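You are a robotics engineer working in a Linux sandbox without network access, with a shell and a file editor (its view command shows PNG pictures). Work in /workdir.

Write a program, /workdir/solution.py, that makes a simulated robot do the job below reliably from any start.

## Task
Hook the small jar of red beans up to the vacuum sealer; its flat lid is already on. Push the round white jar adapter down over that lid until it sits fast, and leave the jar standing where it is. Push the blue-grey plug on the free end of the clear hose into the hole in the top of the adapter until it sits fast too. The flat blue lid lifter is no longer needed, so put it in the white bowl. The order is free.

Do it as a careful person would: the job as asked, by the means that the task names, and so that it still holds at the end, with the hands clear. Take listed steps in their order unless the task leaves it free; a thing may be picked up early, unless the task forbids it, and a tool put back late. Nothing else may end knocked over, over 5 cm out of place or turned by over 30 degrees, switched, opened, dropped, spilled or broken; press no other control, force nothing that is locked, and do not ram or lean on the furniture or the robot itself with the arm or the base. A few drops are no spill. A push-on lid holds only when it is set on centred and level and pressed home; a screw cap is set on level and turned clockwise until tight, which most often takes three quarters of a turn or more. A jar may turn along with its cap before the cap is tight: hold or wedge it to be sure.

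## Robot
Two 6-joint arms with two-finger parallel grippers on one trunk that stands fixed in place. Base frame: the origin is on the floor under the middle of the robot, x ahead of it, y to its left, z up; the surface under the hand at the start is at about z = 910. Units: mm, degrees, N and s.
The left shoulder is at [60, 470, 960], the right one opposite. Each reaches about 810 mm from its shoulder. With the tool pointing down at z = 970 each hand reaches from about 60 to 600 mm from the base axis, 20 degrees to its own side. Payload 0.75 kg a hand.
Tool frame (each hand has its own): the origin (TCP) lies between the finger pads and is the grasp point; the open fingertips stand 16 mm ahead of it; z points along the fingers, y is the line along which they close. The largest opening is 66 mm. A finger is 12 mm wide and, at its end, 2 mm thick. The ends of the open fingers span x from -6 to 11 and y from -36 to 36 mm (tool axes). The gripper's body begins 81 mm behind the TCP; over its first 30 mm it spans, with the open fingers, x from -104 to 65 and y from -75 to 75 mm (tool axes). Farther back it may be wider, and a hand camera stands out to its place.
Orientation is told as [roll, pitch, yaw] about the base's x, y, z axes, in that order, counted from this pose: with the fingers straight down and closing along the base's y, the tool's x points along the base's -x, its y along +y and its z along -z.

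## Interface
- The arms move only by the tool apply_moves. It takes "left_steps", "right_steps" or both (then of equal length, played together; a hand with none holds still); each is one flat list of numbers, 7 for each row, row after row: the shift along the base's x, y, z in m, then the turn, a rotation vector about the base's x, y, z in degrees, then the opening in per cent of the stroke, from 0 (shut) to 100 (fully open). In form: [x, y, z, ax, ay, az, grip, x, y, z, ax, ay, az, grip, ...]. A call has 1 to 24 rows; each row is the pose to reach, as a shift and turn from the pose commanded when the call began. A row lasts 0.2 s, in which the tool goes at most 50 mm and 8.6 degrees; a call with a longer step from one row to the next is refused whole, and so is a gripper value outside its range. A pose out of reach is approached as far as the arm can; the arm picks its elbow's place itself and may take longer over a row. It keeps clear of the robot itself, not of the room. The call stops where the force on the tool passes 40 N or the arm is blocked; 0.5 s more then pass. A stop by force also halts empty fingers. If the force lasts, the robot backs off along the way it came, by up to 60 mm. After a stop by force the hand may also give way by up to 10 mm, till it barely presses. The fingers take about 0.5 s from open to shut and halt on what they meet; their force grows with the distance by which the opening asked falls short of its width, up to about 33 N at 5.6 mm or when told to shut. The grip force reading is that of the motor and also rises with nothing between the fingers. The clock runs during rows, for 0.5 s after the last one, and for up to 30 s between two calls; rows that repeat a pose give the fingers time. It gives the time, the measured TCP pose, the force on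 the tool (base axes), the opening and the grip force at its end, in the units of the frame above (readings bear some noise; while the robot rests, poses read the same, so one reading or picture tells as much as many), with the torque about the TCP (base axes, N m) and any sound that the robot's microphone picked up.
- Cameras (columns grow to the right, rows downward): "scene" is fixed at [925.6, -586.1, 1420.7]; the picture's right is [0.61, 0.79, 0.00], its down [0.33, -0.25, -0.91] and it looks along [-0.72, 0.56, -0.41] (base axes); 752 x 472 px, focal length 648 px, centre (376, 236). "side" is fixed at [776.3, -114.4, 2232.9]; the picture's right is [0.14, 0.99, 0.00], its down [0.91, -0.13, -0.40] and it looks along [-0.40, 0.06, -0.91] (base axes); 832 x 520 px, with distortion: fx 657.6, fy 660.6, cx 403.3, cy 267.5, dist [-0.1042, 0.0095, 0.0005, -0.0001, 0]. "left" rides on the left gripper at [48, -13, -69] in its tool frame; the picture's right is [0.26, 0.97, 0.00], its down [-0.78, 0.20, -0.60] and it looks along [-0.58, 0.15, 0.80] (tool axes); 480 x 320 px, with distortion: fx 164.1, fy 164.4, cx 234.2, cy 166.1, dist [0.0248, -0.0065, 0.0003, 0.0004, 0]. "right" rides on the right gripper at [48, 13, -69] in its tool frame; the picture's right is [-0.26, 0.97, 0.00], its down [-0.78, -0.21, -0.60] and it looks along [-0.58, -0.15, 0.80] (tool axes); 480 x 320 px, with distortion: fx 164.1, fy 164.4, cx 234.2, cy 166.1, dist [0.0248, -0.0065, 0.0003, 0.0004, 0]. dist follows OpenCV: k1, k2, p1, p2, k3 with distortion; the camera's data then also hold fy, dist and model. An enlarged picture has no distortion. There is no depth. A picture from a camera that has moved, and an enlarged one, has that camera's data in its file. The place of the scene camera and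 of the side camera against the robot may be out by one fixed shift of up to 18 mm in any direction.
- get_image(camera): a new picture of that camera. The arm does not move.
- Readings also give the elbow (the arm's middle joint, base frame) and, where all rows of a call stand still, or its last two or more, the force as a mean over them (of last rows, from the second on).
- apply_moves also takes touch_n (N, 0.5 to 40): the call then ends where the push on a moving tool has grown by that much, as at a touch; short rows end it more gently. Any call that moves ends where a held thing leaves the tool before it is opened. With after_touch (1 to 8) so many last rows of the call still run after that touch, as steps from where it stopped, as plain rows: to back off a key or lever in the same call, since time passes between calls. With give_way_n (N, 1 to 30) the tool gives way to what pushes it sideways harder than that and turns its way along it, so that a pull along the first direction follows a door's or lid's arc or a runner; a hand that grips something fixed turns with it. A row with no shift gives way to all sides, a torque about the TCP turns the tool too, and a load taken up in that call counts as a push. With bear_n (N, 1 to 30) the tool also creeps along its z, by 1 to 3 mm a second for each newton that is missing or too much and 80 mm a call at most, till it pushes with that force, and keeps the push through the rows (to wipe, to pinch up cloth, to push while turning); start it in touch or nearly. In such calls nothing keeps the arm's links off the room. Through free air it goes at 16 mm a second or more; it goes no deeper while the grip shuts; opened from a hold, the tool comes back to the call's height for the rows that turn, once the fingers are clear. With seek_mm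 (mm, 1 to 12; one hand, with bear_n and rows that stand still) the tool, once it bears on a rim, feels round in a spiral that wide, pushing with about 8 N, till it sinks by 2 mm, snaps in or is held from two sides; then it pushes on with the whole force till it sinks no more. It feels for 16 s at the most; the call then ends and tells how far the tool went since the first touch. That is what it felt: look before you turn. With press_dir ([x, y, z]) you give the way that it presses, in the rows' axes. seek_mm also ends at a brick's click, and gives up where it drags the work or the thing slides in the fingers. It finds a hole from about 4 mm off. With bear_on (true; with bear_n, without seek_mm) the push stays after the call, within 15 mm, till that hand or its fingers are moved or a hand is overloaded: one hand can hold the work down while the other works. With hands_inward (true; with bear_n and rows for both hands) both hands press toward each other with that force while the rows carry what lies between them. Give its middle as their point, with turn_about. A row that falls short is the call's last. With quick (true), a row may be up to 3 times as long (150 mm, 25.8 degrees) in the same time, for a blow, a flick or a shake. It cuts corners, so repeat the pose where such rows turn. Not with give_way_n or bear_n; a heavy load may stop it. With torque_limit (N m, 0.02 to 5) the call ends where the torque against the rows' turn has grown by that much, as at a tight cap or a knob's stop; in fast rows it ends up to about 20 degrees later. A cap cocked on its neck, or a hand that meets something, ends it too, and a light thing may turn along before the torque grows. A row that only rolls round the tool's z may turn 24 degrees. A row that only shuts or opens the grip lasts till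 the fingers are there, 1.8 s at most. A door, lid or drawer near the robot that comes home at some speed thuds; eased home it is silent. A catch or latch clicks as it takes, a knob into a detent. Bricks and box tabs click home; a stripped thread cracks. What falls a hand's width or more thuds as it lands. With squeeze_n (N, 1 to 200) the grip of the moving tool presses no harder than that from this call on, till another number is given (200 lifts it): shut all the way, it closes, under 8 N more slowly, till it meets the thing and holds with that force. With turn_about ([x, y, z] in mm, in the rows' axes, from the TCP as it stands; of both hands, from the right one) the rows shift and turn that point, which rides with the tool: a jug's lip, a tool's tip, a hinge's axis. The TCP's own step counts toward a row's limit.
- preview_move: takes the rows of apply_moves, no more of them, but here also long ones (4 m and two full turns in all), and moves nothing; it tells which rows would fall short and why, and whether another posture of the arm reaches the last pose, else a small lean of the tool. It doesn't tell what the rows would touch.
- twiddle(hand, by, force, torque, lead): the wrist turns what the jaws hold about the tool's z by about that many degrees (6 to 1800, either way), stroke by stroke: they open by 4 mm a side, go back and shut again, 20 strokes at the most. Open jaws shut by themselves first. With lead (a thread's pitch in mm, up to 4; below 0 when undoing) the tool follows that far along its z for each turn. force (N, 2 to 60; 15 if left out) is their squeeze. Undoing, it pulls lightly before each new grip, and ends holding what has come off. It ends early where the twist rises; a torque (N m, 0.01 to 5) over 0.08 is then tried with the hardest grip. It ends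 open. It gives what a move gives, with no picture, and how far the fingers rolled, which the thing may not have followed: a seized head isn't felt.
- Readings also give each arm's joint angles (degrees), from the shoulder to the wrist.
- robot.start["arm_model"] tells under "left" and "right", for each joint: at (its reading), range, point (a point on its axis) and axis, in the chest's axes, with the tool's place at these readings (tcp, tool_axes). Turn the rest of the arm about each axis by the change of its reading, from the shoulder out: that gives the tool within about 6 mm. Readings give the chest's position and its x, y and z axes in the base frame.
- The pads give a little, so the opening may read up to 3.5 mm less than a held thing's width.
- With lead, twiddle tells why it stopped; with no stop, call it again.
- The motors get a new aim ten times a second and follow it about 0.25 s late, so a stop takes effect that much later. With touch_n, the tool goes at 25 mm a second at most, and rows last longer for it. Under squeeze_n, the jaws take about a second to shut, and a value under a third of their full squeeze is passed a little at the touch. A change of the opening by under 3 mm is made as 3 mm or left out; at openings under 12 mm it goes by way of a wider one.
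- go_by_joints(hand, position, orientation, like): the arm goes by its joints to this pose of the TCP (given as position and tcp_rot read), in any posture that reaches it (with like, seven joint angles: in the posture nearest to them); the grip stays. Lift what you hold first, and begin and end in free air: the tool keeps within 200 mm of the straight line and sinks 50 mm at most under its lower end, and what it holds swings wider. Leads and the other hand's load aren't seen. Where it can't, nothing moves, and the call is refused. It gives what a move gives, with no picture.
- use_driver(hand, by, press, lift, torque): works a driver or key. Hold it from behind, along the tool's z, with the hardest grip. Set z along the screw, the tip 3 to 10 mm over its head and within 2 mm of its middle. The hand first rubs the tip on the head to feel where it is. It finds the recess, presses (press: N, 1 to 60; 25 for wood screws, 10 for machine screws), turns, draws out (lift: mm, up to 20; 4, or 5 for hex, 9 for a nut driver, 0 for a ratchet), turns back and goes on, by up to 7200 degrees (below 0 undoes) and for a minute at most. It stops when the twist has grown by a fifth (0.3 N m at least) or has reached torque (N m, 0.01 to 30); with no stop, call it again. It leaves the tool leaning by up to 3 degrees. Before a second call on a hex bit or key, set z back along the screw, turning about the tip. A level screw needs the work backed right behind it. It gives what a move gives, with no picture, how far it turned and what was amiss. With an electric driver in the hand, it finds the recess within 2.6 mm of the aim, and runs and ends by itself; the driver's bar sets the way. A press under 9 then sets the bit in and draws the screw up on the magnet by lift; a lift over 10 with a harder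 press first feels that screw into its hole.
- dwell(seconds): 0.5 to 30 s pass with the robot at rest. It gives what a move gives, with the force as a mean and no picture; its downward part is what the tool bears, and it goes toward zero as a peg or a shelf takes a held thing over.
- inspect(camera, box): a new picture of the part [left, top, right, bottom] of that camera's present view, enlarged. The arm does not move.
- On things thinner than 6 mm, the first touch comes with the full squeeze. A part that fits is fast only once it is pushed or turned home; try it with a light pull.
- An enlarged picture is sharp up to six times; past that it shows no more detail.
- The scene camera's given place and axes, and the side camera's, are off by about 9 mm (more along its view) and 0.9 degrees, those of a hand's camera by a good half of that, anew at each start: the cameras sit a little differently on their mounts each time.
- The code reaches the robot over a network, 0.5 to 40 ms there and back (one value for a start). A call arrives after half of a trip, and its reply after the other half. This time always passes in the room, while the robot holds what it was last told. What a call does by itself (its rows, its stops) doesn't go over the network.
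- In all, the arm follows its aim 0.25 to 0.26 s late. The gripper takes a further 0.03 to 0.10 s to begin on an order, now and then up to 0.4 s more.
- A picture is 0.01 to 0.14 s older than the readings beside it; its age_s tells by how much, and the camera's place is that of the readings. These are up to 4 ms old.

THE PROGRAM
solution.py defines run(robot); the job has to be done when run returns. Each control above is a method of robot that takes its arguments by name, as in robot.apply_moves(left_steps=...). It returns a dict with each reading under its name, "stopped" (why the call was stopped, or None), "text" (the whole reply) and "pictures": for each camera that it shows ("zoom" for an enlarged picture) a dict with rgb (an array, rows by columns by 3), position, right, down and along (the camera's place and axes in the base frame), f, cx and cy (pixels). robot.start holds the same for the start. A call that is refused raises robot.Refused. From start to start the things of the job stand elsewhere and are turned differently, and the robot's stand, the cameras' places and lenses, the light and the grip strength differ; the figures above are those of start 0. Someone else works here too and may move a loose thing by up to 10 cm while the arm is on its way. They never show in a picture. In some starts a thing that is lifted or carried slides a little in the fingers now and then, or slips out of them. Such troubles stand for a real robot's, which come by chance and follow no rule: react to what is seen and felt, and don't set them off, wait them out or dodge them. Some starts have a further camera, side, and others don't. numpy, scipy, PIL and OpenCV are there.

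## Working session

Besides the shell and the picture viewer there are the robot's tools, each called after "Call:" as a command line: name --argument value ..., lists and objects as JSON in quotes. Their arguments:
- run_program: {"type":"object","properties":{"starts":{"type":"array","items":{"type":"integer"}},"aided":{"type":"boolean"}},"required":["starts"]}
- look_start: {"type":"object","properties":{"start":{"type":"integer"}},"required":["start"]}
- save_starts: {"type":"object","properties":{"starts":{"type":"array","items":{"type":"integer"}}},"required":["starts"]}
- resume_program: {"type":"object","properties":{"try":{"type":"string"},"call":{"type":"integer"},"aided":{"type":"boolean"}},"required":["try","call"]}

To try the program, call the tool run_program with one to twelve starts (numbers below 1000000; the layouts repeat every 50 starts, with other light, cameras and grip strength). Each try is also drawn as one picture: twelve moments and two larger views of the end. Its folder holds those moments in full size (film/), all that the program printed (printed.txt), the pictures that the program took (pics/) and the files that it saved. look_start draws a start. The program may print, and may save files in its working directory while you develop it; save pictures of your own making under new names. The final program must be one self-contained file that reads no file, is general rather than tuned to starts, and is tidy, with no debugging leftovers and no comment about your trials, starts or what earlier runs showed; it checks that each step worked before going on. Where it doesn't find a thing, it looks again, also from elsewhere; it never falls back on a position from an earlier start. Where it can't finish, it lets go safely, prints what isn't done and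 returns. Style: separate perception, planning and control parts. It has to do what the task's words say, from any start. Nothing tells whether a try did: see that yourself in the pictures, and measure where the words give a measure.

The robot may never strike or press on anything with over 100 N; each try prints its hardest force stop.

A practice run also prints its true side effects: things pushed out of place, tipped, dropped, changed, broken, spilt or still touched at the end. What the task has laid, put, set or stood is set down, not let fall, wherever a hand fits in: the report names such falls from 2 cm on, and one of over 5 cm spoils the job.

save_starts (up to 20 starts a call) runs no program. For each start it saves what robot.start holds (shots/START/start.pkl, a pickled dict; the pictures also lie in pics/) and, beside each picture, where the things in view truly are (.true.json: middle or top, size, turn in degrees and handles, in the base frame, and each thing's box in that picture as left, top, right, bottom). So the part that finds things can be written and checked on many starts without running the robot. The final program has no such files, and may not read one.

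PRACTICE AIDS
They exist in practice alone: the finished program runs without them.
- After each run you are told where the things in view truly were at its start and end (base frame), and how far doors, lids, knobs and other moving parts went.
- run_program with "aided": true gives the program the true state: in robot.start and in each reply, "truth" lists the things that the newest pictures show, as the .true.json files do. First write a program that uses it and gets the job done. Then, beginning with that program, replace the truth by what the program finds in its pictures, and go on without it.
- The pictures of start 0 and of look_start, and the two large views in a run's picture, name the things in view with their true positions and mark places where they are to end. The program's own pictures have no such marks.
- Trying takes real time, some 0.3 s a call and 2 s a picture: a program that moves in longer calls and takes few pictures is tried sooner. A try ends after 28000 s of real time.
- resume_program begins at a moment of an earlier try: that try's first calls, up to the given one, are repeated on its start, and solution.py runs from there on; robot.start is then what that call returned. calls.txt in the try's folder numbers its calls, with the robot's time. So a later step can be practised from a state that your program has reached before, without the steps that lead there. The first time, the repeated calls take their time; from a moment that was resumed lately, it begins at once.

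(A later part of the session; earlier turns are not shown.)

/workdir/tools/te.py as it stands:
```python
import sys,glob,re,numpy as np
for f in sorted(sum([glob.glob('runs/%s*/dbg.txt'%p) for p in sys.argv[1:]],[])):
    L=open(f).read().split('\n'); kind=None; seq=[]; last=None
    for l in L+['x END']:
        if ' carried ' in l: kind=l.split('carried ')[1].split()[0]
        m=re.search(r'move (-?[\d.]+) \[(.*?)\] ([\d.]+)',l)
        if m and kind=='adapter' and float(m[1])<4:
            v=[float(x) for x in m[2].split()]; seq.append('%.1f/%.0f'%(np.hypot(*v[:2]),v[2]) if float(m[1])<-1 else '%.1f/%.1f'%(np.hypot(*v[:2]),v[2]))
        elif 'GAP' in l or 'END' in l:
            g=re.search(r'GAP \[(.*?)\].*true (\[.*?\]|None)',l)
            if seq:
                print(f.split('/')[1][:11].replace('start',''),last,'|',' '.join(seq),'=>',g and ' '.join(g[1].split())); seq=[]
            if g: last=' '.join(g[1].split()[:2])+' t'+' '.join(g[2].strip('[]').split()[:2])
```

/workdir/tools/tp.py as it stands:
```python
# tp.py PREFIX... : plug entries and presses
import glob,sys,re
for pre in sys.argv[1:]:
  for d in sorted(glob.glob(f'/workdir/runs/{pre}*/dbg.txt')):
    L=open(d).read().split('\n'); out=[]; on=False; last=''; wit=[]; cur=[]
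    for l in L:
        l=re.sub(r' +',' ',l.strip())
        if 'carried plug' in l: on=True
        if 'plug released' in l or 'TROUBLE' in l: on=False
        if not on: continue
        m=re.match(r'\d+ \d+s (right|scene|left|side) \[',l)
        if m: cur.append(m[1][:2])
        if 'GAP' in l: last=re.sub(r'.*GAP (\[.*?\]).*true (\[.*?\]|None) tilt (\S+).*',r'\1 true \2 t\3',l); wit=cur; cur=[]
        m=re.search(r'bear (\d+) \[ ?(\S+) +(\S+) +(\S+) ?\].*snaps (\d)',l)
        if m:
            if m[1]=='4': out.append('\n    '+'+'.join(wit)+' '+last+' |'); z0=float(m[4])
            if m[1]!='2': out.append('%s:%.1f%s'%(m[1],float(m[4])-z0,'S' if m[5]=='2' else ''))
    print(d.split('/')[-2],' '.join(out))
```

Call:
run_program --starts '[53,54,56,59,60,62,64,65,68,71]' --aided true

```text
start 53: the program ran to its end; ended at 416 s after 275 calls; force stops 0; side effects: none; picture: runs/026_start53/film.png
truly, at the start (base frame, mm): sealed bean jar middle [424.0, 199.0, 971.0], turned -118.0 degrees; jar sealer adapter middle [430.0, 9.0, 936.0], turned 173.0 degrees; lid lifter middle [417.0, -91.0, 919.0], turned 8.0 degrees; used dish top [407.0, -236.0, 918.0], turned 166.0 degrees; sealed bean jar lid middle [424.0, 199.0, 1032.0], turned 172.0 degrees; used dish middle [407.0, -236.0, 944.0], turned 166.0 degrees; grey hose plug middle [492.0, 289.0, 916.0], turned -78.0 degrees; spare jar lid middle [595.0, -435.0, 912.0], turned -50.0 degrees; empty pint jar middle [640.0, -650.0, 971.0], turned -80.0 degrees; top right unit drawer middle [507.0, -505.0, 781.0], slid to 0.0 (shut 0.0, open 475.0)
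truly, at the end (base frame, mm): sealed bean jar middle [424.0, 199.0, 971.0], turned -118.0 degrees; jar sealer adapter middle [424.0, 199.0, 1044.0], turned 173.0 degrees; lid lifter middle [404.0, -234.0, 957.0], turned 10.0 degrees; used dish top [406.0, -236.0, 918.0], turned 166.0 degrees; grey hose plug middle [425.0, 200.0, 1077.0], turned 74.0 degrees; sealed bean jar lid middle [424.0, 199.0, 1032.0], turned 173.0 degrees; used dish middle [406.0, -236.0, 944.0], turned 166.0 degrees; spare jar lid middle [595.0, -435.0, 912.0], turned -50.0 degrees; clear hose middle [613.0, 223.0, 1066.0]; empty pint jar middle [640.0, -650.0, 971.0], turned -80.0 degrees; top right unit drawer middle [507.0, -505.0, 781.0], slid to 0.0 (shut 0.0, open 475.0)
truly, parts that move: top right unit drawer slides from 0 (shut) to 475 (open) mm: 0 at the start, 0 to 0 on the way, 0 at the end; sealer lid turns from 0 (shut) to 100 (open) degrees: -0 at the start, -0 to -0 on the way, -0 at the end; sealer lock lever turns from 0 (shut) to 75 (open) degrees: 0 at the start, 0 to 0 on the way, -0 at the end; vacuum button slides from 0 (shut) to 2 (open) mm: -0 at the start, -0 to -0 on the way, -0 at the end; seal button slides from 0 (shut) to 2 (open) mm: -0 at the start, -0 to -0 on the way, -0 at the end; stop button slides from 0 (shut) to 2 (open) mm: -0 at the start, -0 to -0 on the way, -0 at the end; second right unit drawer slides from 0 (shut) to 475 (open) mm: 0 at the start, 0 to 0 on the way, 0 at the end; dehydrator timer dial turns from 0 (shut) to 270 (open) degrees: 0 at the start, 0 to 0 on the way, 0 at the end
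275  416s END cpu 85

start 54: the program ran to its end; ended at 392 s after 243 calls; force stops 0; side effects: none; picture: runs/026_start54/film.png
truly, at the start (base frame, mm): sealed bean jar middle [482.0, 137.0, 971.0], turned 36.0 degrees; jar sealer adapter middle [451.0, -66.0, 936.0], turned -25.0 degrees; lid lifter middle [352.0, -124.0, 919.0], turned -78.0 degrees; used dish top [401.0, -316.0, 918.0], turned -73.0 degrees; sealed bean jar lid middle [482.0, 137.0, 1032.0], turned -34.0 degrees; used dish middle [401.0, -316.0, 944.0], turned -73.0 degrees; grey hose plug middle [442.0, 289.0, 916.0], turned -78.0 degrees; clear hose middle [609.0, 240.0, 956.0]
truly, at the end (base frame, mm): sealed bean jar middle [483.0, 138.0, 971.0], turned 36.0 degrees; jar sealer adapter middle [483.0, 138.0, 1044.0], turned -39.0 degrees; lid lifter middle [400.0, -317.0, 957.0], turned -78.0 degrees; used dish top [401.0, -318.0, 918.0], turned -74.0 degrees; used dish middle [401.0, -318.0, 944.0], turned -74.0 degrees; spare jar lid middle [545.0, -435.0, 912.0], turned -50.0 degrees; grey hose plug middle [483.0, 138.0, 1078.0], turned 73.0 degrees; empty pint jar middle [590.0, -650.0, 971.0], turned -80.0 degrees; sealed bean jar lid middle [483.0, 138.0, 1032.0], turned -33.0 degrees; bent used jar lid middle [525.0, -728.0, 914.0], turned 110.0 degrees; clear hose middle [622.0, 187.0, 1057.0]
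truly, parts that move: top right unit drawer slides from 0 (shut) to 475 (open) mm: 0 at the start, 0 to 0 on the way, 0 at the end; sealer lock lever turns from 0 (shut) to 75 (open) degrees: 0 at the start, 0 to 0 on the way, -0 at the end; sealer lid turns from 0 (shut) to 100 (open) degrees: -0 at the start, -0 to -0 on the way, -0 at the end; stop button slides from 0 (shut) to 2 (open) mm: -0 at the start, -0 to -0 on the way, -0 at the end; seal button slides from 0 (shut) to 2 (open) mm: -0 at the start, -0 to -0 on the way, -0 at the end; vacuum button slides from 0 (shut) to 2 (open) mm: -0 at the start, -0 to -0 on the way, -0 at the end; right middle cupboard door turns from 0 (shut) to 108 (open) degrees: 0 at the start, 0 to 0 on the way, 0 at the end; second right unit drawer slides from 0 (shut) to 475 (open) mm: 0 at the start, 0 to 0 on the way, 0 at the end
243  392s END cpu 88

start 56: the program ran to its end; ended at 312 s after 208 calls; force stops 0; side effects: none; picture: runs/026_start56/film.png
truly, at the start (base frame, mm): sealed bean jar middle [316.0, 62.0, 971.0], turned -122.0 degrees; jar sealer adapter middle [477.0, -65.0, 936.0], turned -67.0 degrees; lid lifter middle [275.0, -87.0, 919.0], turned -61.0 degrees; used dish top [320.0, -292.0, 918.0], turned -8.0 degrees; sealed bean jar lid middle [316.0, 62.0, 1032.0], turned 168.0 degrees; used dish middle [320.0, -292.0, 944.0], turned -8.0 degrees; grey hose plug middle [442.0, 239.0, 916.0], turned -78.0 degrees; clear hose middle [609.0, 190.0, 956.0]
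truly, at the end (base frame, mm): sealed bean jar middle [316.0, 61.0, 971.0], turned -122.0 degrees; jar sealer adapter middle [316.0, 61.0, 1044.0], turned -67.0 degrees; lid lifter middle [321.0, -292.0, 956.0], turned -75.0 degrees; used dish top [320.0, -293.0, 918.0], turned -8.0 degrees; used dish middle [320.0, -293.0, 944.0], turned -8.0 degrees; spare jar lid middle [545.0, -485.0, 912.0], turned -50.0 degrees; empty pint jar middle [590.0, -700.0, 971.0], turned -80.0 degrees; clear hose middle [524.0, 127.0, 1068.0]; grey hose plug middle [317.0, 62.0, 1077.0], turned 75.0 degrees; dehydrator timer dial middle [661.0, 675.0, 1020.0], turned to 0.0 degrees (shut 0.0, open 270.0); sealed bean jar lid middle [316.0, 61.0, 1032.0], turned 169.0 degrees
truly, parts that move: dehydrator timer dial turns from 0 (shut) to 270 (open) degrees: 0 at the start, 0 to 0 on the way, 0 at the end; top right unit drawer slides from 0 (shut) to 475 (open) mm: 0 at the start, 0 to 0 on the way, 0 at the end; sealer lock lever turns from 0 (shut) to 75 (open) degrees: 0 at the start, 0 to 0 on the way, 0 at the end; sealer lid turns from 0 (shut) to 100 (open) degrees: -0 at the start, -0 to -0 on the way, -0 at the end; stop button slides from 0 (shut) to 2 (open) mm: -0 at the start, -0 to -0 on the way, -0 at the end; seal button slides from 0 (shut) to 2 (open) mm: -0 at the start, -0 to -0 on the way, -0 at the end; vacuum button slides from 0 (shut) to 2 (open) mm: -0 at the start, -0 to -0 on the way, -0 at the end; right middle cupboard door turns from 0 (shut) to 108 (open) degrees: 0 at the start, 0 to 0 on the way, 0 at the end
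208  312s END cpu 58

start 59: the program ran to its end; ended at 423 s after 260 calls; force stops 0; side effects: none; picture: runs/026_start59/film.png
truly, at the start (base frame, mm): sealed bean jar middle [407.0, 135.0, 971.0], turned 107.0 degrees; jar sealer adapter middle [487.0, -6.0, 936.0], turned -118.0 degrees; lid lifter middle [325.0, -96.0, 919.0], turned 78.0 degrees; used dish top [467.0, -312.0, 918.0], turned -97.0 degrees; sealed bean jar lid middle [407.0, 135.0, 1032.0], turned 37.0 degrees; grey hose plug middle [442.0, 239.0, 916.0], turned -78.0 degrees; used dish middle [467.0, -312.0, 944.0], turned -97.0 degrees; clear hose middle [609.0, 190.0, 956.0]
truly, at the end (base frame, mm): sealed bean jar middle [407.0, 135.0, 971.0], turned 107.0 degrees; jar sealer adapter middle [407.0, 135.0, 1044.0], turned -116.0 degrees; lid lifter middle [465.0, -314.0, 956.0], turned 73.0 degrees; used dish top [466.0, -313.0, 918.0], turned -98.0 degrees; used dish middle [466.0, -313.0, 944.0], turned -98.0 degrees; spare jar lid middle [545.0, -485.0, 912.0], turned -50.0 degrees; grey hose plug middle [407.0, 136.0, 1077.0], turned 70.0 degrees; sealed bean jar lid middle [407.0, 135.0, 1032.0], turned 38.0 degrees; kitchen scale tare button middle [464.0, 725.0, 929.0], slid to -0.0 (shut 0.0, open 2.0); empty pint jar middle [590.0, -700.0, 971.0], turned -80.0 degrees; clear hose middle [580.0, 163.0, 1063.0]; dehydrator timer dial middle [661.0, 675.0, 1020.0], turned to 0.0 degrees (shut 0.0, open 270.0)
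truly, parts that move: kitchen scale tare button slides from 0 (shut) to 2 (open) mm: -0 at the start, -0 to -0 on the way, -0 at the end; dehydrator timer dial turns from 0 (shut) to 270 (open) degrees: 0 at the start, 0 to 0 on the way, 0 at the end; top right unit drawer slides from 0 (shut) to 475 (open) mm: 0 at the start, 0 to 0 on the way, 0 at the end; sealer lock lever turns from 0 (shut) to 75 (open) degrees: 0 at the start, 0 to 0 on the way, -0 at the end; sealer lid turns from 0 (shut) to 100 (open) degrees: -0 at the start, -0 to -0 on the way, -0 at the end; vacuum button slides from 0 (shut) to 2 (open) mm: -0 at the start, -0 to -0 on the way, -0 at the end; seal button slides from 0 (shut) to 2 (open) mm: -0 at the start, -0 to -0 on the way, -0 at the end; stop button slides from 0 (shut) to 2 (open) mm: -0 at the start, -0 to -0 on the way, -0 at the end
260  423s END cpu 85

start 60: the program ran to its end; ended at 326 s after 207 calls; force stops 0; side effects: none; picture: runs/026_start60/film.png
truly, at the start (base frame, mm): sealed bean jar middle [381.0, 115.0, 971.0], turned -161.0 degrees; jar sealer adapter middle [521.0, 29.0, 936.0], turned -14.0 degrees; lid lifter middle [352.0, -108.0, 919.0], turned 6.0 degrees; used dish top [462.0, -257.0, 918.0], turned 90.0 degrees; sealed bean jar lid middle [381.0, 115.0, 1032.0], turned 130.0 degrees; grey hose plug middle [492.0, 289.0, 916.0], turned -78.0 degrees; used dish middle [462.0, -257.0, 944.0], turned 90.0 degrees; clear hose middle [659.0, 240.0, 956.0]
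truly, at the end (base frame, mm): sealed bean jar middle [382.0, 115.0, 971.0], turned -161.0 degrees; jar sealer adapter middle [382.0, 115.0, 1044.0], turned -16.0 degrees; lid lifter middle [462.0, -257.0, 956.0], turned 6.0 degrees; used dish top [462.0, -257.0, 918.0], turned 91.0 degrees; used dish middle [462.0, -257.0, 944.0], turned 91.0 degrees; grey hose plug middle [382.0, 116.0, 1077.0], turned 74.0 degrees; spare jar lid middle [595.0, -435.0, 912.0], turned -50.0 degrees; sealed bean jar lid middle [382.0, 115.0, 1032.0], turned 130.0 degrees; clear hose middle [586.0, 182.0, 1069.0]; empty pint jar middle [640.0, -650.0, 971.0], turned -80.0 degrees; top right unit drawer middle [507.0, -505.0, 781.0], slid to 0.0 (shut 0.0, open 475.0); kitchen scale tare button middle [514.0, 775.0, 929.0], slid to -0.0 (shut 0.0, open 2.0)
truly, parts that move: kitchen scale tare button slides from 0 (shut) to 2 (open) mm: -0 at the start, -0 to -0 on the way, -0 at the end; top right unit drawer slides from 0 (shut) to 475 (open) mm: 0 at the start, 0 to 0 on the way, 0 at the end; sealer lock lever turns from 0 (shut) to 75 (open) degrees: 0 at the start, 0 to 0 on the way, 0 at the end; sealer lid turns from 0 (shut) to 100 (open) degrees: -0 at the start, -0 to -0 on the way, -0 at the end; vacuum button slides from 0 (shut) to 2 (open) mm: -0 at the start, -0 to -0 on the way, -0 at the end; right middle cupboard door turns from 0 (shut) to 108 (open) degrees: 0 at the start, 0 to 0 on the way, 0 at the end; second right unit drawer slides from 0 (shut) to 475 (open) mm: 0 at the start, 0 to 0 on the way, 0 at the end
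207  326s END cpu 79

start 62: the program ran to its end; ended at 354 s after 225 calls; force stops 0; side effects: none; picture: runs/026_start62/film.png
truly, at the start (base frame, mm): sealed bean jar middle [426.0, 143.0, 971.0], turned -53.0 degrees; jar sealer adapter middle [598.0, -123.0, 936.0], turned -179.0 degrees; lid lifter middle [421.0, -9.0, 919.0], turned -71.0 degrees; used dish top [462.0, -275.0, 918.0], turned -100.0 degrees; sealed bean jar lid middle [426.0, 143.0, 1032.0], turned -123.0 degrees; used dish middle [462.0, -275.0, 944.0], turned -100.0 degrees; grey hose plug middle [542.0, 239.0, 916.0], turned -78.0 degrees
truly, at the end (base frame, mm): sealed bean jar middle [424.0, 144.0, 971.0], turned -53.0 degrees; jar sealer adapter middle [424.0, 144.0, 1044.0], turned 167.0 degrees; lid lifter middle [461.0, -275.0, 956.0], turned -85.0 degrees; used dish top [462.0, -275.0, 918.0], turned -100.0 degrees; used dish middle [462.0, -275.0, 944.0], turned -100.0 degrees; grey hose plug middle [424.0, 144.0, 1077.0], turned 63.0 degrees; sealed bean jar lid middle [424.0, 144.0, 1032.0], turned -122.0 degrees; spare jar lid middle [645.0, -485.0, 912.0], turned -50.0 degrees; kitchen scale tare button middle [564.0, 725.0, 929.0], slid to -0.0 (shut 0.0, open 2.0)
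truly, parts that move: top right unit drawer slides from 0 (shut) to 475 (open) mm: 0 at the start, 0 to 0 on the way, 0 at the end; sealer lock lever turns from 0 (shut) to 75 (open) degrees: 0 at the start, 0 to 0 on the way, 0 at the end; sealer lid turns from 0 (shut) to 100 (open) degrees: -0 at the start, -0 to -0 on the way, -0 at the end; stop button slides from 0 (shut) to 2 (open) mm: -0 at the start, -0 to -0 on the way, -0 at the end; seal button slides from 0 (shut) to 2 (open) mm: -0 at the start, -0 to -0 on the way, -0 at the end; vacuum button slides from 0 (shut) to 2 (open) mm: -0 at the start, -0 to -0 on the way, -0 at the end; right middle cupboard door turns from 0 (shut) to 108 (open) degrees: 0 at the start, 0 to 0 on the way, 0 at the end; second right unit drawer slides from 0 (shut) to 475 (open) mm: 0 at the start, 0 to 0 on the way, 0 at the end
225  354s END cpu 70

start 64: the program ran to its end; ended at 576 s after 302 calls; force stops 0; side effects: none; picture: runs/026_start64/film.png
truly, at the start (base frame, mm): sealed bean jar middle [310.0, 61.0, 971.0], turned 144.0 degrees; jar sealer adapter middle [495.0, -103.0, 936.0], turned 101.0 degrees; lid lifter middle [272.0, -194.0, 919.0], turned 116.0 degrees; used dish top [390.0, -364.0, 918.0], turned -160.0 degrees; sealed bean jar lid middle [310.0, 61.0, 1032.0], turned 74.0 degrees; used dish middle [390.0, -364.0, 944.0], turned -160.0 degrees; grey hose plug middle [442.0, 239.0, 916.0], turned -78.0 degrees; kitchen scale tare button middle [464.0, 725.0, 929.0], slid to -0.0 (shut 0.0, open 2.0); dehydrator timer dial middle [661.0, 675.0, 1020.0], turned to 0.0 degrees (shut 0.0, open 270.0)
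truly, at the end (base frame, mm): sealed bean jar middle [311.0, 60.0, 971.0], turned 145.0 degrees; jar sealer adapter middle [311.0, 60.0, 1044.0], turned 87.0 degrees; lid lifter middle [391.0, -368.0, 956.0], turned 109.0 degrees; used dish top [391.0, -367.0, 918.0], turned -161.0 degrees; used dish middle [391.0, -367.0, 944.0], turned -161.0 degrees; spare jar lid middle [545.0, -485.0, 912.0], turned -50.0 degrees; kitchen scale tare button middle [464.0, 725.0, 929.0], slid to -0.0 (shut 0.0, open 2.0); empty pint jar middle [590.0, -700.0, 971.0], turned -80.0 degrees; clear hose middle [520.0, 126.0, 1067.0]; grey hose plug middle [311.0, 60.0, 1077.0], turned 73.0 degrees; dehydrator timer dial middle [661.0, 675.0, 1020.0], turned to 0.0 degrees (shut 0.0, open 270.0)
truly, parts that move: kitchen scale tare button slides from 0 (shut) to 2 (open) mm: -0 at the start, -0 to -0 on the way, -0 at the end; dehydrator timer dial turns from 0 (shut) to 270 (open) degrees: 0 at the start, 0 to 0 on the way, 0 at the end; top right unit drawer slides from 0 (shut) to 475 (open) mm: 0 at the start, 0 to 0 on the way, 0 at the end; sealer lock lever turns from 0 (shut) to 75 (open) degrees: 0 at the start, 0 to 0 on the way, 0 at the end; sealer lid turns from 0 (shut) to 100 (open) degrees: -0 at the start, -0 to -0 on the way, -0 at the end; stop button slides from 0 (shut) to 2 (open) mm: -0 at the start, -0 to -0 on the way, -0 at the end; seal button slides from 0 (shut) to 2 (open) mm: -0 at the start, -0 to -0 on the way, -0 at the end; vacuum button slides from 0 (shut) to 2 (open) mm: -0 at the start, -0 to -0 on the way, -0 at the end
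Trouble: the right arm was stopped in row 5 (right hand): the held thing left the tool; the commanded pose is now the measured one
302  576s END cpu 162

start 65: the program ran to its end; ended at 319 s after 200 calls; force stops 0; side effects: none; picture: runs/026_start65/film.png
truly, at the start (base frame, mm): sealed bean jar middle [316.0, 201.0, 971.0], turned 115.0 degrees; jar sealer adapter middle [447.0, 134.0, 936.0], turned -21.0 degrees; lid lifter middle [317.0, 80.0, 919.0], turned -40.0 degrees; used dish top [372.0, -139.0, 918.0], turned -120.0 degrees; sealed bean jar lid middle [316.0, 201.0, 1032.0], turned 45.0 degrees; grey hose plug middle [442.0, 389.0, 916.0], turned -78.0 degrees; empty pint jar middle [590.0, -550.0, 971.0], turned -80.0 degrees; bent used jar lid middle [525.0, -628.0, 914.0], turned 110.0 degrees; spare jar lid middle [545.0, -335.0, 912.0], turned -50.0 degrees; clear hose middle [609.0, 340.0, 956.0]; used dish middle [372.0, -139.0, 944.0], turned -120.0 degrees; top right unit drawer middle [457.0, -405.0, 781.0], slid to 0.0 (shut 0.0, open 475.0); vacuum sealer plug middle [680.0, -688.0, 1052.0], turned 180.0 degrees
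truly, at the end (base frame, mm): sealed bean jar middle [316.0, 198.0, 971.0], turned 115.0 degrees; jar sealer adapter middle [316.0, 198.0, 1044.0], turned -24.0 degrees; lid lifter middle [372.0, -140.0, 957.0], turned -54.0 degrees; used dish top [372.0, -139.0, 918.0], turned -120.0 degrees; grey hose plug middle [316.0, 199.0, 1077.0], turned 82.0 degrees; clear hose middle [522.0, 271.0, 1068.0]; sealed bean jar lid middle [316.0, 198.0, 1032.0], turned 47.0 degrees; empty pint jar middle [590.0, -550.0, 971.0], turned -80.0 degrees; bent used jar lid middle [525.0, -628.0, 914.0], turned 110.0 degrees; spare jar lid middle [545.0, -335.0, 912.0], turned -50.0 degrees; used dish middle [372.0, -139.0, 944.0], turned -120.0 degrees; top right unit drawer middle [457.0, -405.0, 781.0], slid to 0.0 (shut 0.0, open 475.0); vacuum sealer plug middle [680.0, -688.0, 1052.0], turned 180.0 degrees; screw band middle [685.0, 522.0, 919.0], turned -90.0 degrees
truly, parts that move: top right unit drawer slides from 0 (shut) to 475 (open) mm: 0 at the start, 0 to 0 on the way, 0 at the end; sealer lock lever turns from 0 (shut) to 75 (open) degrees: 0 at the start, 0 to 0 on the way, -0 at the end; dial turns from 0 (shut) to 355 (open) degrees: 0 at the start, 0 to 0 on the way, 0 at the end; sealer lid turns from 0 (shut) to 100 (open) degrees: -0 at the start, -0 to -0 on the way, -0 at the end; vacuum button slides from 0 (shut) to 2 (open) mm: -0 at the start, -0 to -0 on the way, -0 at the end; right middle cupboard door turns from 0 (shut) to 108 (open) degrees: 0 at the start, 0 to 0 on the way, 0 at the end; second right unit drawer slides from 0 (shut) to 475 (open) mm: 0 at the start, 0 to 0 on the way, 0 at the end; seal button slides from 0 (shut) to 2 (open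) mm: -0 at the start, -0 to -0 on the way, -0 at the end
200  319s END cpu 61

start 68: the program ran to its end; ended at 340 s after 209 calls; force stops 0; side effects: none; picture: runs/026_start68/film.png
truly, at the start (base frame, mm): sealed bean jar middle [311.0, 128.0, 971.0], turned 65.0 degrees; jar sealer adapter middle [469.0, -2.0, 936.0], turned -136.0 degrees; lid lifter middle [279.0, -135.0, 919.0], turned 12.0 degrees; used dish top [397.0, -315.0, 918.0], turned 7.0 degrees; sealed bean jar lid middle [311.0, 128.0, 1032.0], turned -5.0 degrees; grey hose plug middle [442.0, 239.0, 916.0], turned -78.0 degrees; used dish middle [397.0, -315.0, 944.0], turned 7.0 degrees; clear hose middle [609.0, 190.0, 956.0]
truly, at the end (base frame, mm): sealed bean jar middle [312.0, 127.0, 971.0], turned 64.0 degrees; jar sealer adapter middle [313.0, 127.0, 1044.0], turned -135.0 degrees; lid lifter middle [396.0, -313.0, 957.0], turned 12.0 degrees; used dish top [396.0, -315.0, 918.0], turned 7.0 degrees; used dish middle [396.0, -315.0, 944.0], turned 7.0 degrees; spare jar lid middle [545.0, -485.0, 912.0], turned -50.0 degrees; grey hose plug middle [313.0, 127.0, 1077.0], turned 62.0 degrees; sealed bean jar lid middle [313.0, 127.0, 1032.0], turned -4.0 degrees; kitchen scale tare button middle [464.0, 725.0, 929.0], slid to -0.0 (shut 0.0, open 2.0); clear hose middle [526.0, 160.0, 1069.0]; empty pint jar middle [590.0, -700.0, 971.0], turned -80.0 degrees; dehydrator timer dial middle [661.0, 675.0, 1020.0], turned to 0.0 degrees (shut 0.0, open 270.0)
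truly, parts that move: kitchen scale tare button slides from 0 (shut) to 2 (open) mm: -0 at the start, -0 to -0 on the way, -0 at the end; dehydrator timer dial turns from 0 (shut) to 270 (open) degrees: 0 at the start, 0 to 0 on the way, 0 at the end; top right unit drawer slides from 0 (shut) to 475 (open) mm: 0 at the start, 0 to 0 on the way, 0 at the end; sealer lock lever turns from 0 (shut) to 75 (open) degrees: 0 at the start, 0 to 0 on the way, -0 at the end; sealer lid turns from 0 (shut) to 100 (open) degrees: -0 at the start, -0 to -0 on the way, -0 at the end; vacuum button slides from 0 (shut) to 2 (open) mm: -0 at the start, -0 to -0 on the way, -0 at the end; seal button slides from 0 (shut) to 2 (open) mm: -0 at the start, -0 to -0 on the way, -0 at the end; right middle cupboard door turns from 0 (shut) to 108 (open) degrees: 0 at the start, 0 to 0 on the way, 0 at the end
209  340s END cpu 74

start 71: the program ran to its end; ended at 402 s after 252 calls; force stops 0; side effects: none; picture: runs/026_start71/film.png
truly, at the start (base frame, mm): sealed bean jar middle [446.0, 169.0, 971.0], turned 170.0 degrees; jar sealer adapter middle [461.0, 24.0, 936.0], turned 72.0 degrees; lid lifter middle [332.0, -8.0, 919.0], turned -139.0 degrees; used dish top [313.0, -281.0, 918.0], turned -54.0 degrees; sealed bean jar lid middle [446.0, 169.0, 1032.0], turned 100.0 degrees; used dish middle [313.0, -281.0, 944.0], turned -54.0 degrees; grey hose plug middle [442.0, 289.0, 916.0], turned -78.0 degrees; spare jar lid middle [545.0, -435.0, 912.0], turned -50.0 degrees; clear hose middle [609.0, 240.0, 956.0]; empty pint jar middle [590.0, -650.0, 971.0], turned -80.0 degrees; top right unit drawer middle [457.0, -505.0, 781.0], slid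 to 0.0 (shut 0.0, open 475.0); bent used jar lid middle [525.0, -728.0, 914.0], turned 110.0 degrees
truly, at the end (base frame, mm): sealed bean jar middle [446.0, 169.0, 971.0], turned 170.0 degrees; jar sealer adapter middle [446.0, 169.0, 1044.0], turned 57.0 degrees; lid lifter middle [313.0, -282.0, 956.0], turned -139.0 degrees; used dish top [313.0, -282.0, 918.0], turned -54.0 degrees; used dish middle [313.0, -282.0, 944.0], turned -54.0 degrees; grey hose plug middle [447.0, 169.0, 1077.0], turned 76.0 degrees; spare jar lid middle [545.0, -435.0, 912.0], turned -50.0 degrees; sealed bean jar lid middle [446.0, 169.0, 1032.0], turned 101.0 degrees; empty pint jar middle [590.0, -650.0, 971.0], turned -80.0 degrees; clear hose middle [603.0, 202.0, 1058.0]; top right unit drawer middle [457.0, -505.0, 781.0], slid to 0.0 (shut 0.0, open 475.0); bent used jar lid middle [525.0, -728.0, 914.0], turned 110.0 degrees; kitchen scale tare button middle [464.0, 775.0, 929.0], slid to -0.0 (shut 0.0, open 2.0)
truly, parts that move: top right unit drawer slides from 0 (shut) to 475 (open) mm: 0 at the start, 0 to 0 on the way, 0 at the end; kitchen scale tare button slides from 0 (shut) to 2 (open) mm: -0 at the start, -0 to -0 on the way, -0 at the end; sealer lid turns from 0 (shut) to 100 (open) degrees: -0 at the start, -0 to -0 on the way, -0 at the end; sealer lock lever turns from 0 (shut) to 75 (open) degrees: 0 at the start, 0 to 0 on the way, -0 at the end; vacuum button slides from 0 (shut) to 2 (open) mm: -0 at the start, -0 to -0 on the way, -0 at the end; dehydrator timer dial turns from 0 (shut) to 270 (open) degrees: 0 at the start, 0 to 0 on the way, 0 at the end; stop button slides from 0 (shut) to 2 (open) mm: -0 at the start, -0 to -0 on the way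, -0 at the end; seal button slides from 0 (shut) to 2 (open) mm: -0 at the start, -0 to -0 on the way, -0 at the end
252  402s END cpu 78
```

```bash
cd /workdir; python tools/tp.py 026 | paste - - | sed -E 's/ +/ /g' | cut -c1-150; python tools/te.py 026 | cut -c1-140; grep -c FIND runs/026*/dbg.txt | tr '\n' ' ' | sed 's/runs.026_start//g; s/.dbg.txt//g'; echo; for d in runs/026*; do echo -n "${d#runs/026_start}: "; grep -oE "ja\[[^]]*\] t[0-9]+" $d/dbg.txt | grep -oE "t[0-9]+$" | sort -t t -k2 -n | tail -1 | tr '\n' ' '; grep -E "mount" $d/dbg.txt | grep -oE "sup.*" | tr -d 'sup\n'; echo -n " w:"; grep width $d/dbg.txt | awk '{printf " %s", $4}'; echo; done
```

```text
026_start53 	 ri+le [ 0.3 -0. -0.2] true [1. 0.7 0.8] t2 | 4:0.0 8:-0.7 12:-2.0 16:-3.1 20:-7.0S
026_start54 	 ri+le [-0.2 -0.3 -0.2] true [ 0.3 -0.2 0.8] t1 | 4:0.0 8:-0.5 12:-1.5 16:-2.3 20:-5.2S
026_start56 	 ri+sc+le [-0.1 -0.2 0.1] true [ 0.7 -0.2 0.8] t1 | 4:0.0 8:-1.2 12:-2.0 16:-2.6 20:-7.7S
026_start59 	 ri+sc [ 0.1 0.1 -0.1] true [-1.1 1. 0.8] t2 | 4:0.0 8:-1.0 12:-1.8 16:-3.1 20:-7.2S
026_start60 	 ri+sc+le [-0. -0.1 -0.1] true [0. 0.7 0.8] t1 | 4:0.0 8:-0.5 12:-1.6 16:-2.5 20:-6.9S
026_start62 	 ri+sc [-0.1 -0.1 -0.3] true [0. 0. 0.8] t1 | 4:0.0 8:-0.6 12:-2.1 16:-2.9 20:-7.0S
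026_start64 	 ri+sc+le [-0.3 0.2 -0.2] true [-0.9 0.3 -0.2] t1 | 4:0.0 8:-0.4 12:-1.7 16:-2.4 20:-7.3S
026_start65 	 ri+sc+le [-0. -0.4 0.4] true [-0.1 -0.3 0.8] t1 | 4:0.0 8:-0.3 12:-1.5 16:-2.7 20:-7.3S
026_start68 	 ri+sc+le [-0.2 -0.3 -0.4] true [ 0.2 -0. 0.8] t1 | 4:0.0 8:-0.7 12:-1.9 16:-2.9 20:-7.4S
026_start71 	 ri+sc+le [ 0. -0.1 -0.3] true [-0.1 -0. 0.8] t0 | 4:0.0 8:-0.4 12:-1.1 16:-2.3 20:-2.9 23:-6.9S
026_53 -0. 0.5 t0.1 -0. | 1.3/0.5 1.8/1.6 0.9/2.9 0.2/2.0 0.5/-2 0.9/-4 0.4/-12 0.3/-14 0.2/-15 => -0.4 0.4 -14.4
026_54 -0.2 -0.1 t0.1 -0. | 1.1/0.7 1.1/1.9 1.3/1.8 1.3/-0.8 0.9/-1 1.7/-3 0.9/-3 2.7/-5 => -0.2 4. 52.3
026_54 -0. 0.1 t0.1 0. | 0.7/1.8 1.1/0.4 0.6/-3 0.6/-6 0.8/-10 0.6/-14 1.2/-15 => 0.2 -0.3 -14.5
026_56 0.2 -0.3 t0.1 0.2 | 1.3/0.6 1.4/0.8 0.5/2.3 0.9/1.0 1.3/-1 2.0/-2 0.7/-12 0.4/-15 0.9/-15 => 0.4 -0. -15.1
026_59 0.5 -0.1 t0.9 -0.8 | 0.4/3.1 0.6/-1.7 1.5/-1 1.8/-7 1.7/-8 0.6/-11 0.4/-14 => 0.1 -0.7 -14.3
026_60 -0.1 0.1 t-0.1 -0.8 | 0.7/1.6 0.5/0.7 1.4/-1 0.6/-7 0.9/-10 1.5/-14 0.9/-16 => -0.1 0.7 -14.7
026_62 -0.1 -0.1 t-0.3 0.1 | 1.3/2.6 1.3/0.3 1.3/0.8 2.3/1.4 1.1/-0 1.6/-2 0.3/-10 0.8/-13 0.6/-14 => -2.7 0.6 -13.4
026_64 -0.2 -0.7 t0.1 0. | 0.8/1.9 1.0/0.0 1.0/-4 0.5/-5 1.1/-11 0.5/-15 0.5/-16 => 0.3 0.5 -15.1
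026_65 -0.5 0.1 t0.1 0.9 | 1.8/1.6 0.4/1.2 0.3/1.2 0.5/-1 0.7/-1 1.1/-10 3.8/-13 2.5/-12 => -1.7 -0.2 -12.6
026_68 -0.4 -0.3 t0.1 0. | 0.3/2.5 0.4/0.2 0.4/-2 1.0/-5 0.7/-7 0.7/-13 2.7/-13 => -0.6 -1.9 -13.2
026_71 -0.1 -0.2 t0. -0.9 | 0.9/0.1 0.5/-1.3 0.5/-2 0.6/-6 1.0/-11 0.8/-14 1.7/-14 => -0.4 0.7 -14.3
53:1 54:1 56:0 59:0 60:1 62:0 64:0 65:0 68:1 71:1 
53: t0  0.95 0.82 0.83 0.91 w: 41.4 23.7 16.1 16.1
54: t0  0.98 0.94 w: 40.6 22.9 16.1
56: t1  0.93 0.83 0.85 0.73 0.86 0.78 0.74 w: 22.9 40.0 16.3
59: t0  0.97 0.92 w: 22.8 40.8 16.4 16.2
60: t1  0.97 0.97 w: 22.7 40.9 16.2
62: t0  0.94 0.92 w: 22.9 41.4 41.4 16.3
64: t1  0.94 0.95 w: 23.0 23.0 41.3 16.0
65: t1  0.94 0.95 w: 23.9 40.8 16.1
68: t0  0.95 0.92 w: 22.9 42.0 16.1
71: t0  0.94 0.90 w: 22.8 41.5 16.0 16.0
```

View /workdir/runs/026_start54/film.png

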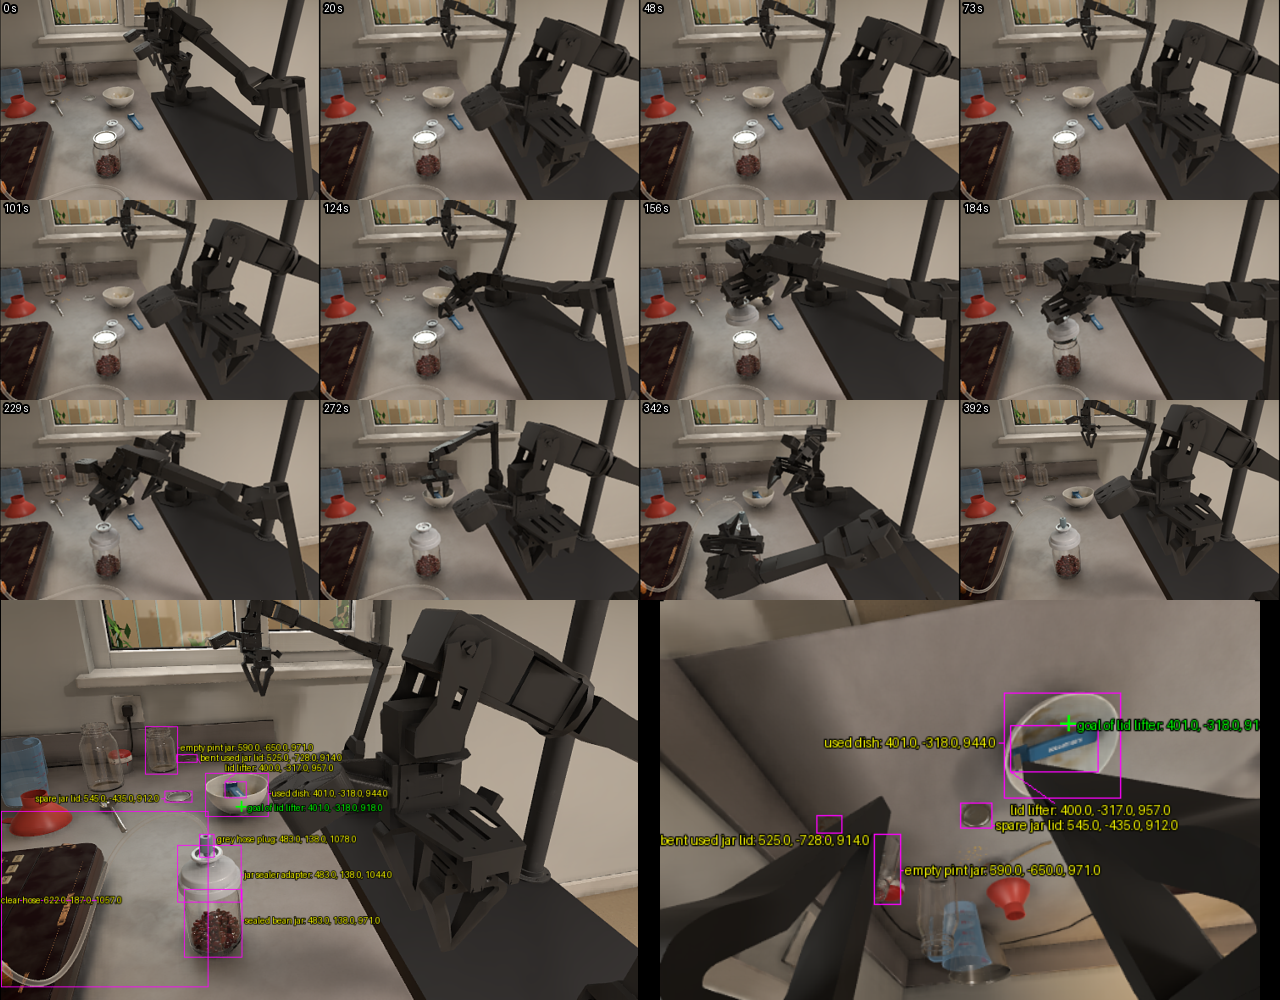

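```bash
cd /workdir && cat mk.sh && wc -l src/* && cat src/p0_geom.py
```

```text
#!/bin/sh
# mk.sh dev | final
cd /workdir
if [ "$1" = final ]; then cat src/p*.py | grep -v '#dbg$' > solution.py; else cat src/p*.py src/z_dev.py > solution.py; fi
python -c "import ast;ast.parse(open('solution.py').read())" && wc -l solution.py
   96 src/p0_geom.py
  304 src/p1_fit.py
  170 src/p2_models.py
  213 src/p3_eyes.py
  425 src/p4_plan.py
  302 src/p5_ctrl.py
  364 src/p6_job.py
   61 src/z_dev.py
 1935 total
import collections
import itertools

import cv2
import numpy as np
from scipy.linalg import block_diag
from scipy.spatial.transform import Rotation

UP = np.array([0.0, 0.0, 1.0])
TABLE = 910.0
SHOULDERS = {"left": np.array([60.0, 470.0, 960.0]), "right": np.array([60.0, -470.0, 960.0])}


class Trouble(Exception):
    """A step did not work out; the message tells how."""


# ---------------------------------------------------------------- geometry

def unit(v):
    v = np.asarray(v, float)
    return v / max(np.linalg.norm(v), 1e-12)


def turn(vector):
    """Rotation matrix of a rotation vector in degrees."""
    return Rotation.from_rotvec(np.asarray(vector, float), degrees=True).as_matrix()


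def about_z(angle):
    c, s = np.cos(np.radians(angle)), np.sin(np.radians(angle))
    return np.array([[c, -s, 0], [s, c, 0], [0, 0, 1]])


def about_y(angle):
    c, s = np.cos(np.radians(angle)), np.sin(np.radians(angle))
    return np.array([[c, 0, s], [0, 1, 0], [-s, 0, c]])


def turn_vector(matrix):
    return Rotation.from_matrix(matrix).as_rotvec(degrees=True)


def turn_between(a, b):
    """Smallest rotation that takes direction a to direction b."""
    return turn(unit(np.cross(a, b)) * angle_between(a, b))


def angle_between(a, b):
    return np.degrees(np.arctan2(np.linalg.norm(np.cross(a, b)), np.dot(a, b)))


def level(heading):
    """Horizontal unit vector with this heading in degrees."""
    return np.array([np.cos(np.radians(heading)), np.sin(np.radians(heading)), 0.0])


def heading_of(v):
    return np.degrees(np.arctan2(v[1], v[0]))


def flat(v):
    return np.array([v[0], v[1], 0.0])


def norm(v):
    return float(np.linalg.norm(v))


class Pose:
    """A rigid placement: origin p and axes R."""

    def __init__(self, p=(0, 0, 0), R=None):
        self.p = np.array(p, float)
        self.R = np.eye(3) if R is None else np.array(R, float)

    def __mul__(self, other):
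        return Pose(self.at(other.p), self.R @ other.R)

    def at(self, points):
        return np.asarray(points, float) @ self.R.T + self.p

    def inverse(self):
        return Pose(-self.R.T @ self.p, self.R.T)

    def moved(self, shift, rotation=None):
        return Pose(self.p + shift, self.R if rotation is None else turn(rotation) @ self.R)

    @property
    def axis(self):
        return self.R[:, 2]


def lying(heading):
    """Axes of a long thing flat on the table: x up, z along this heading."""
    return np.column_stack([UP, np.cross(level(heading), UP), level(heading)])
```

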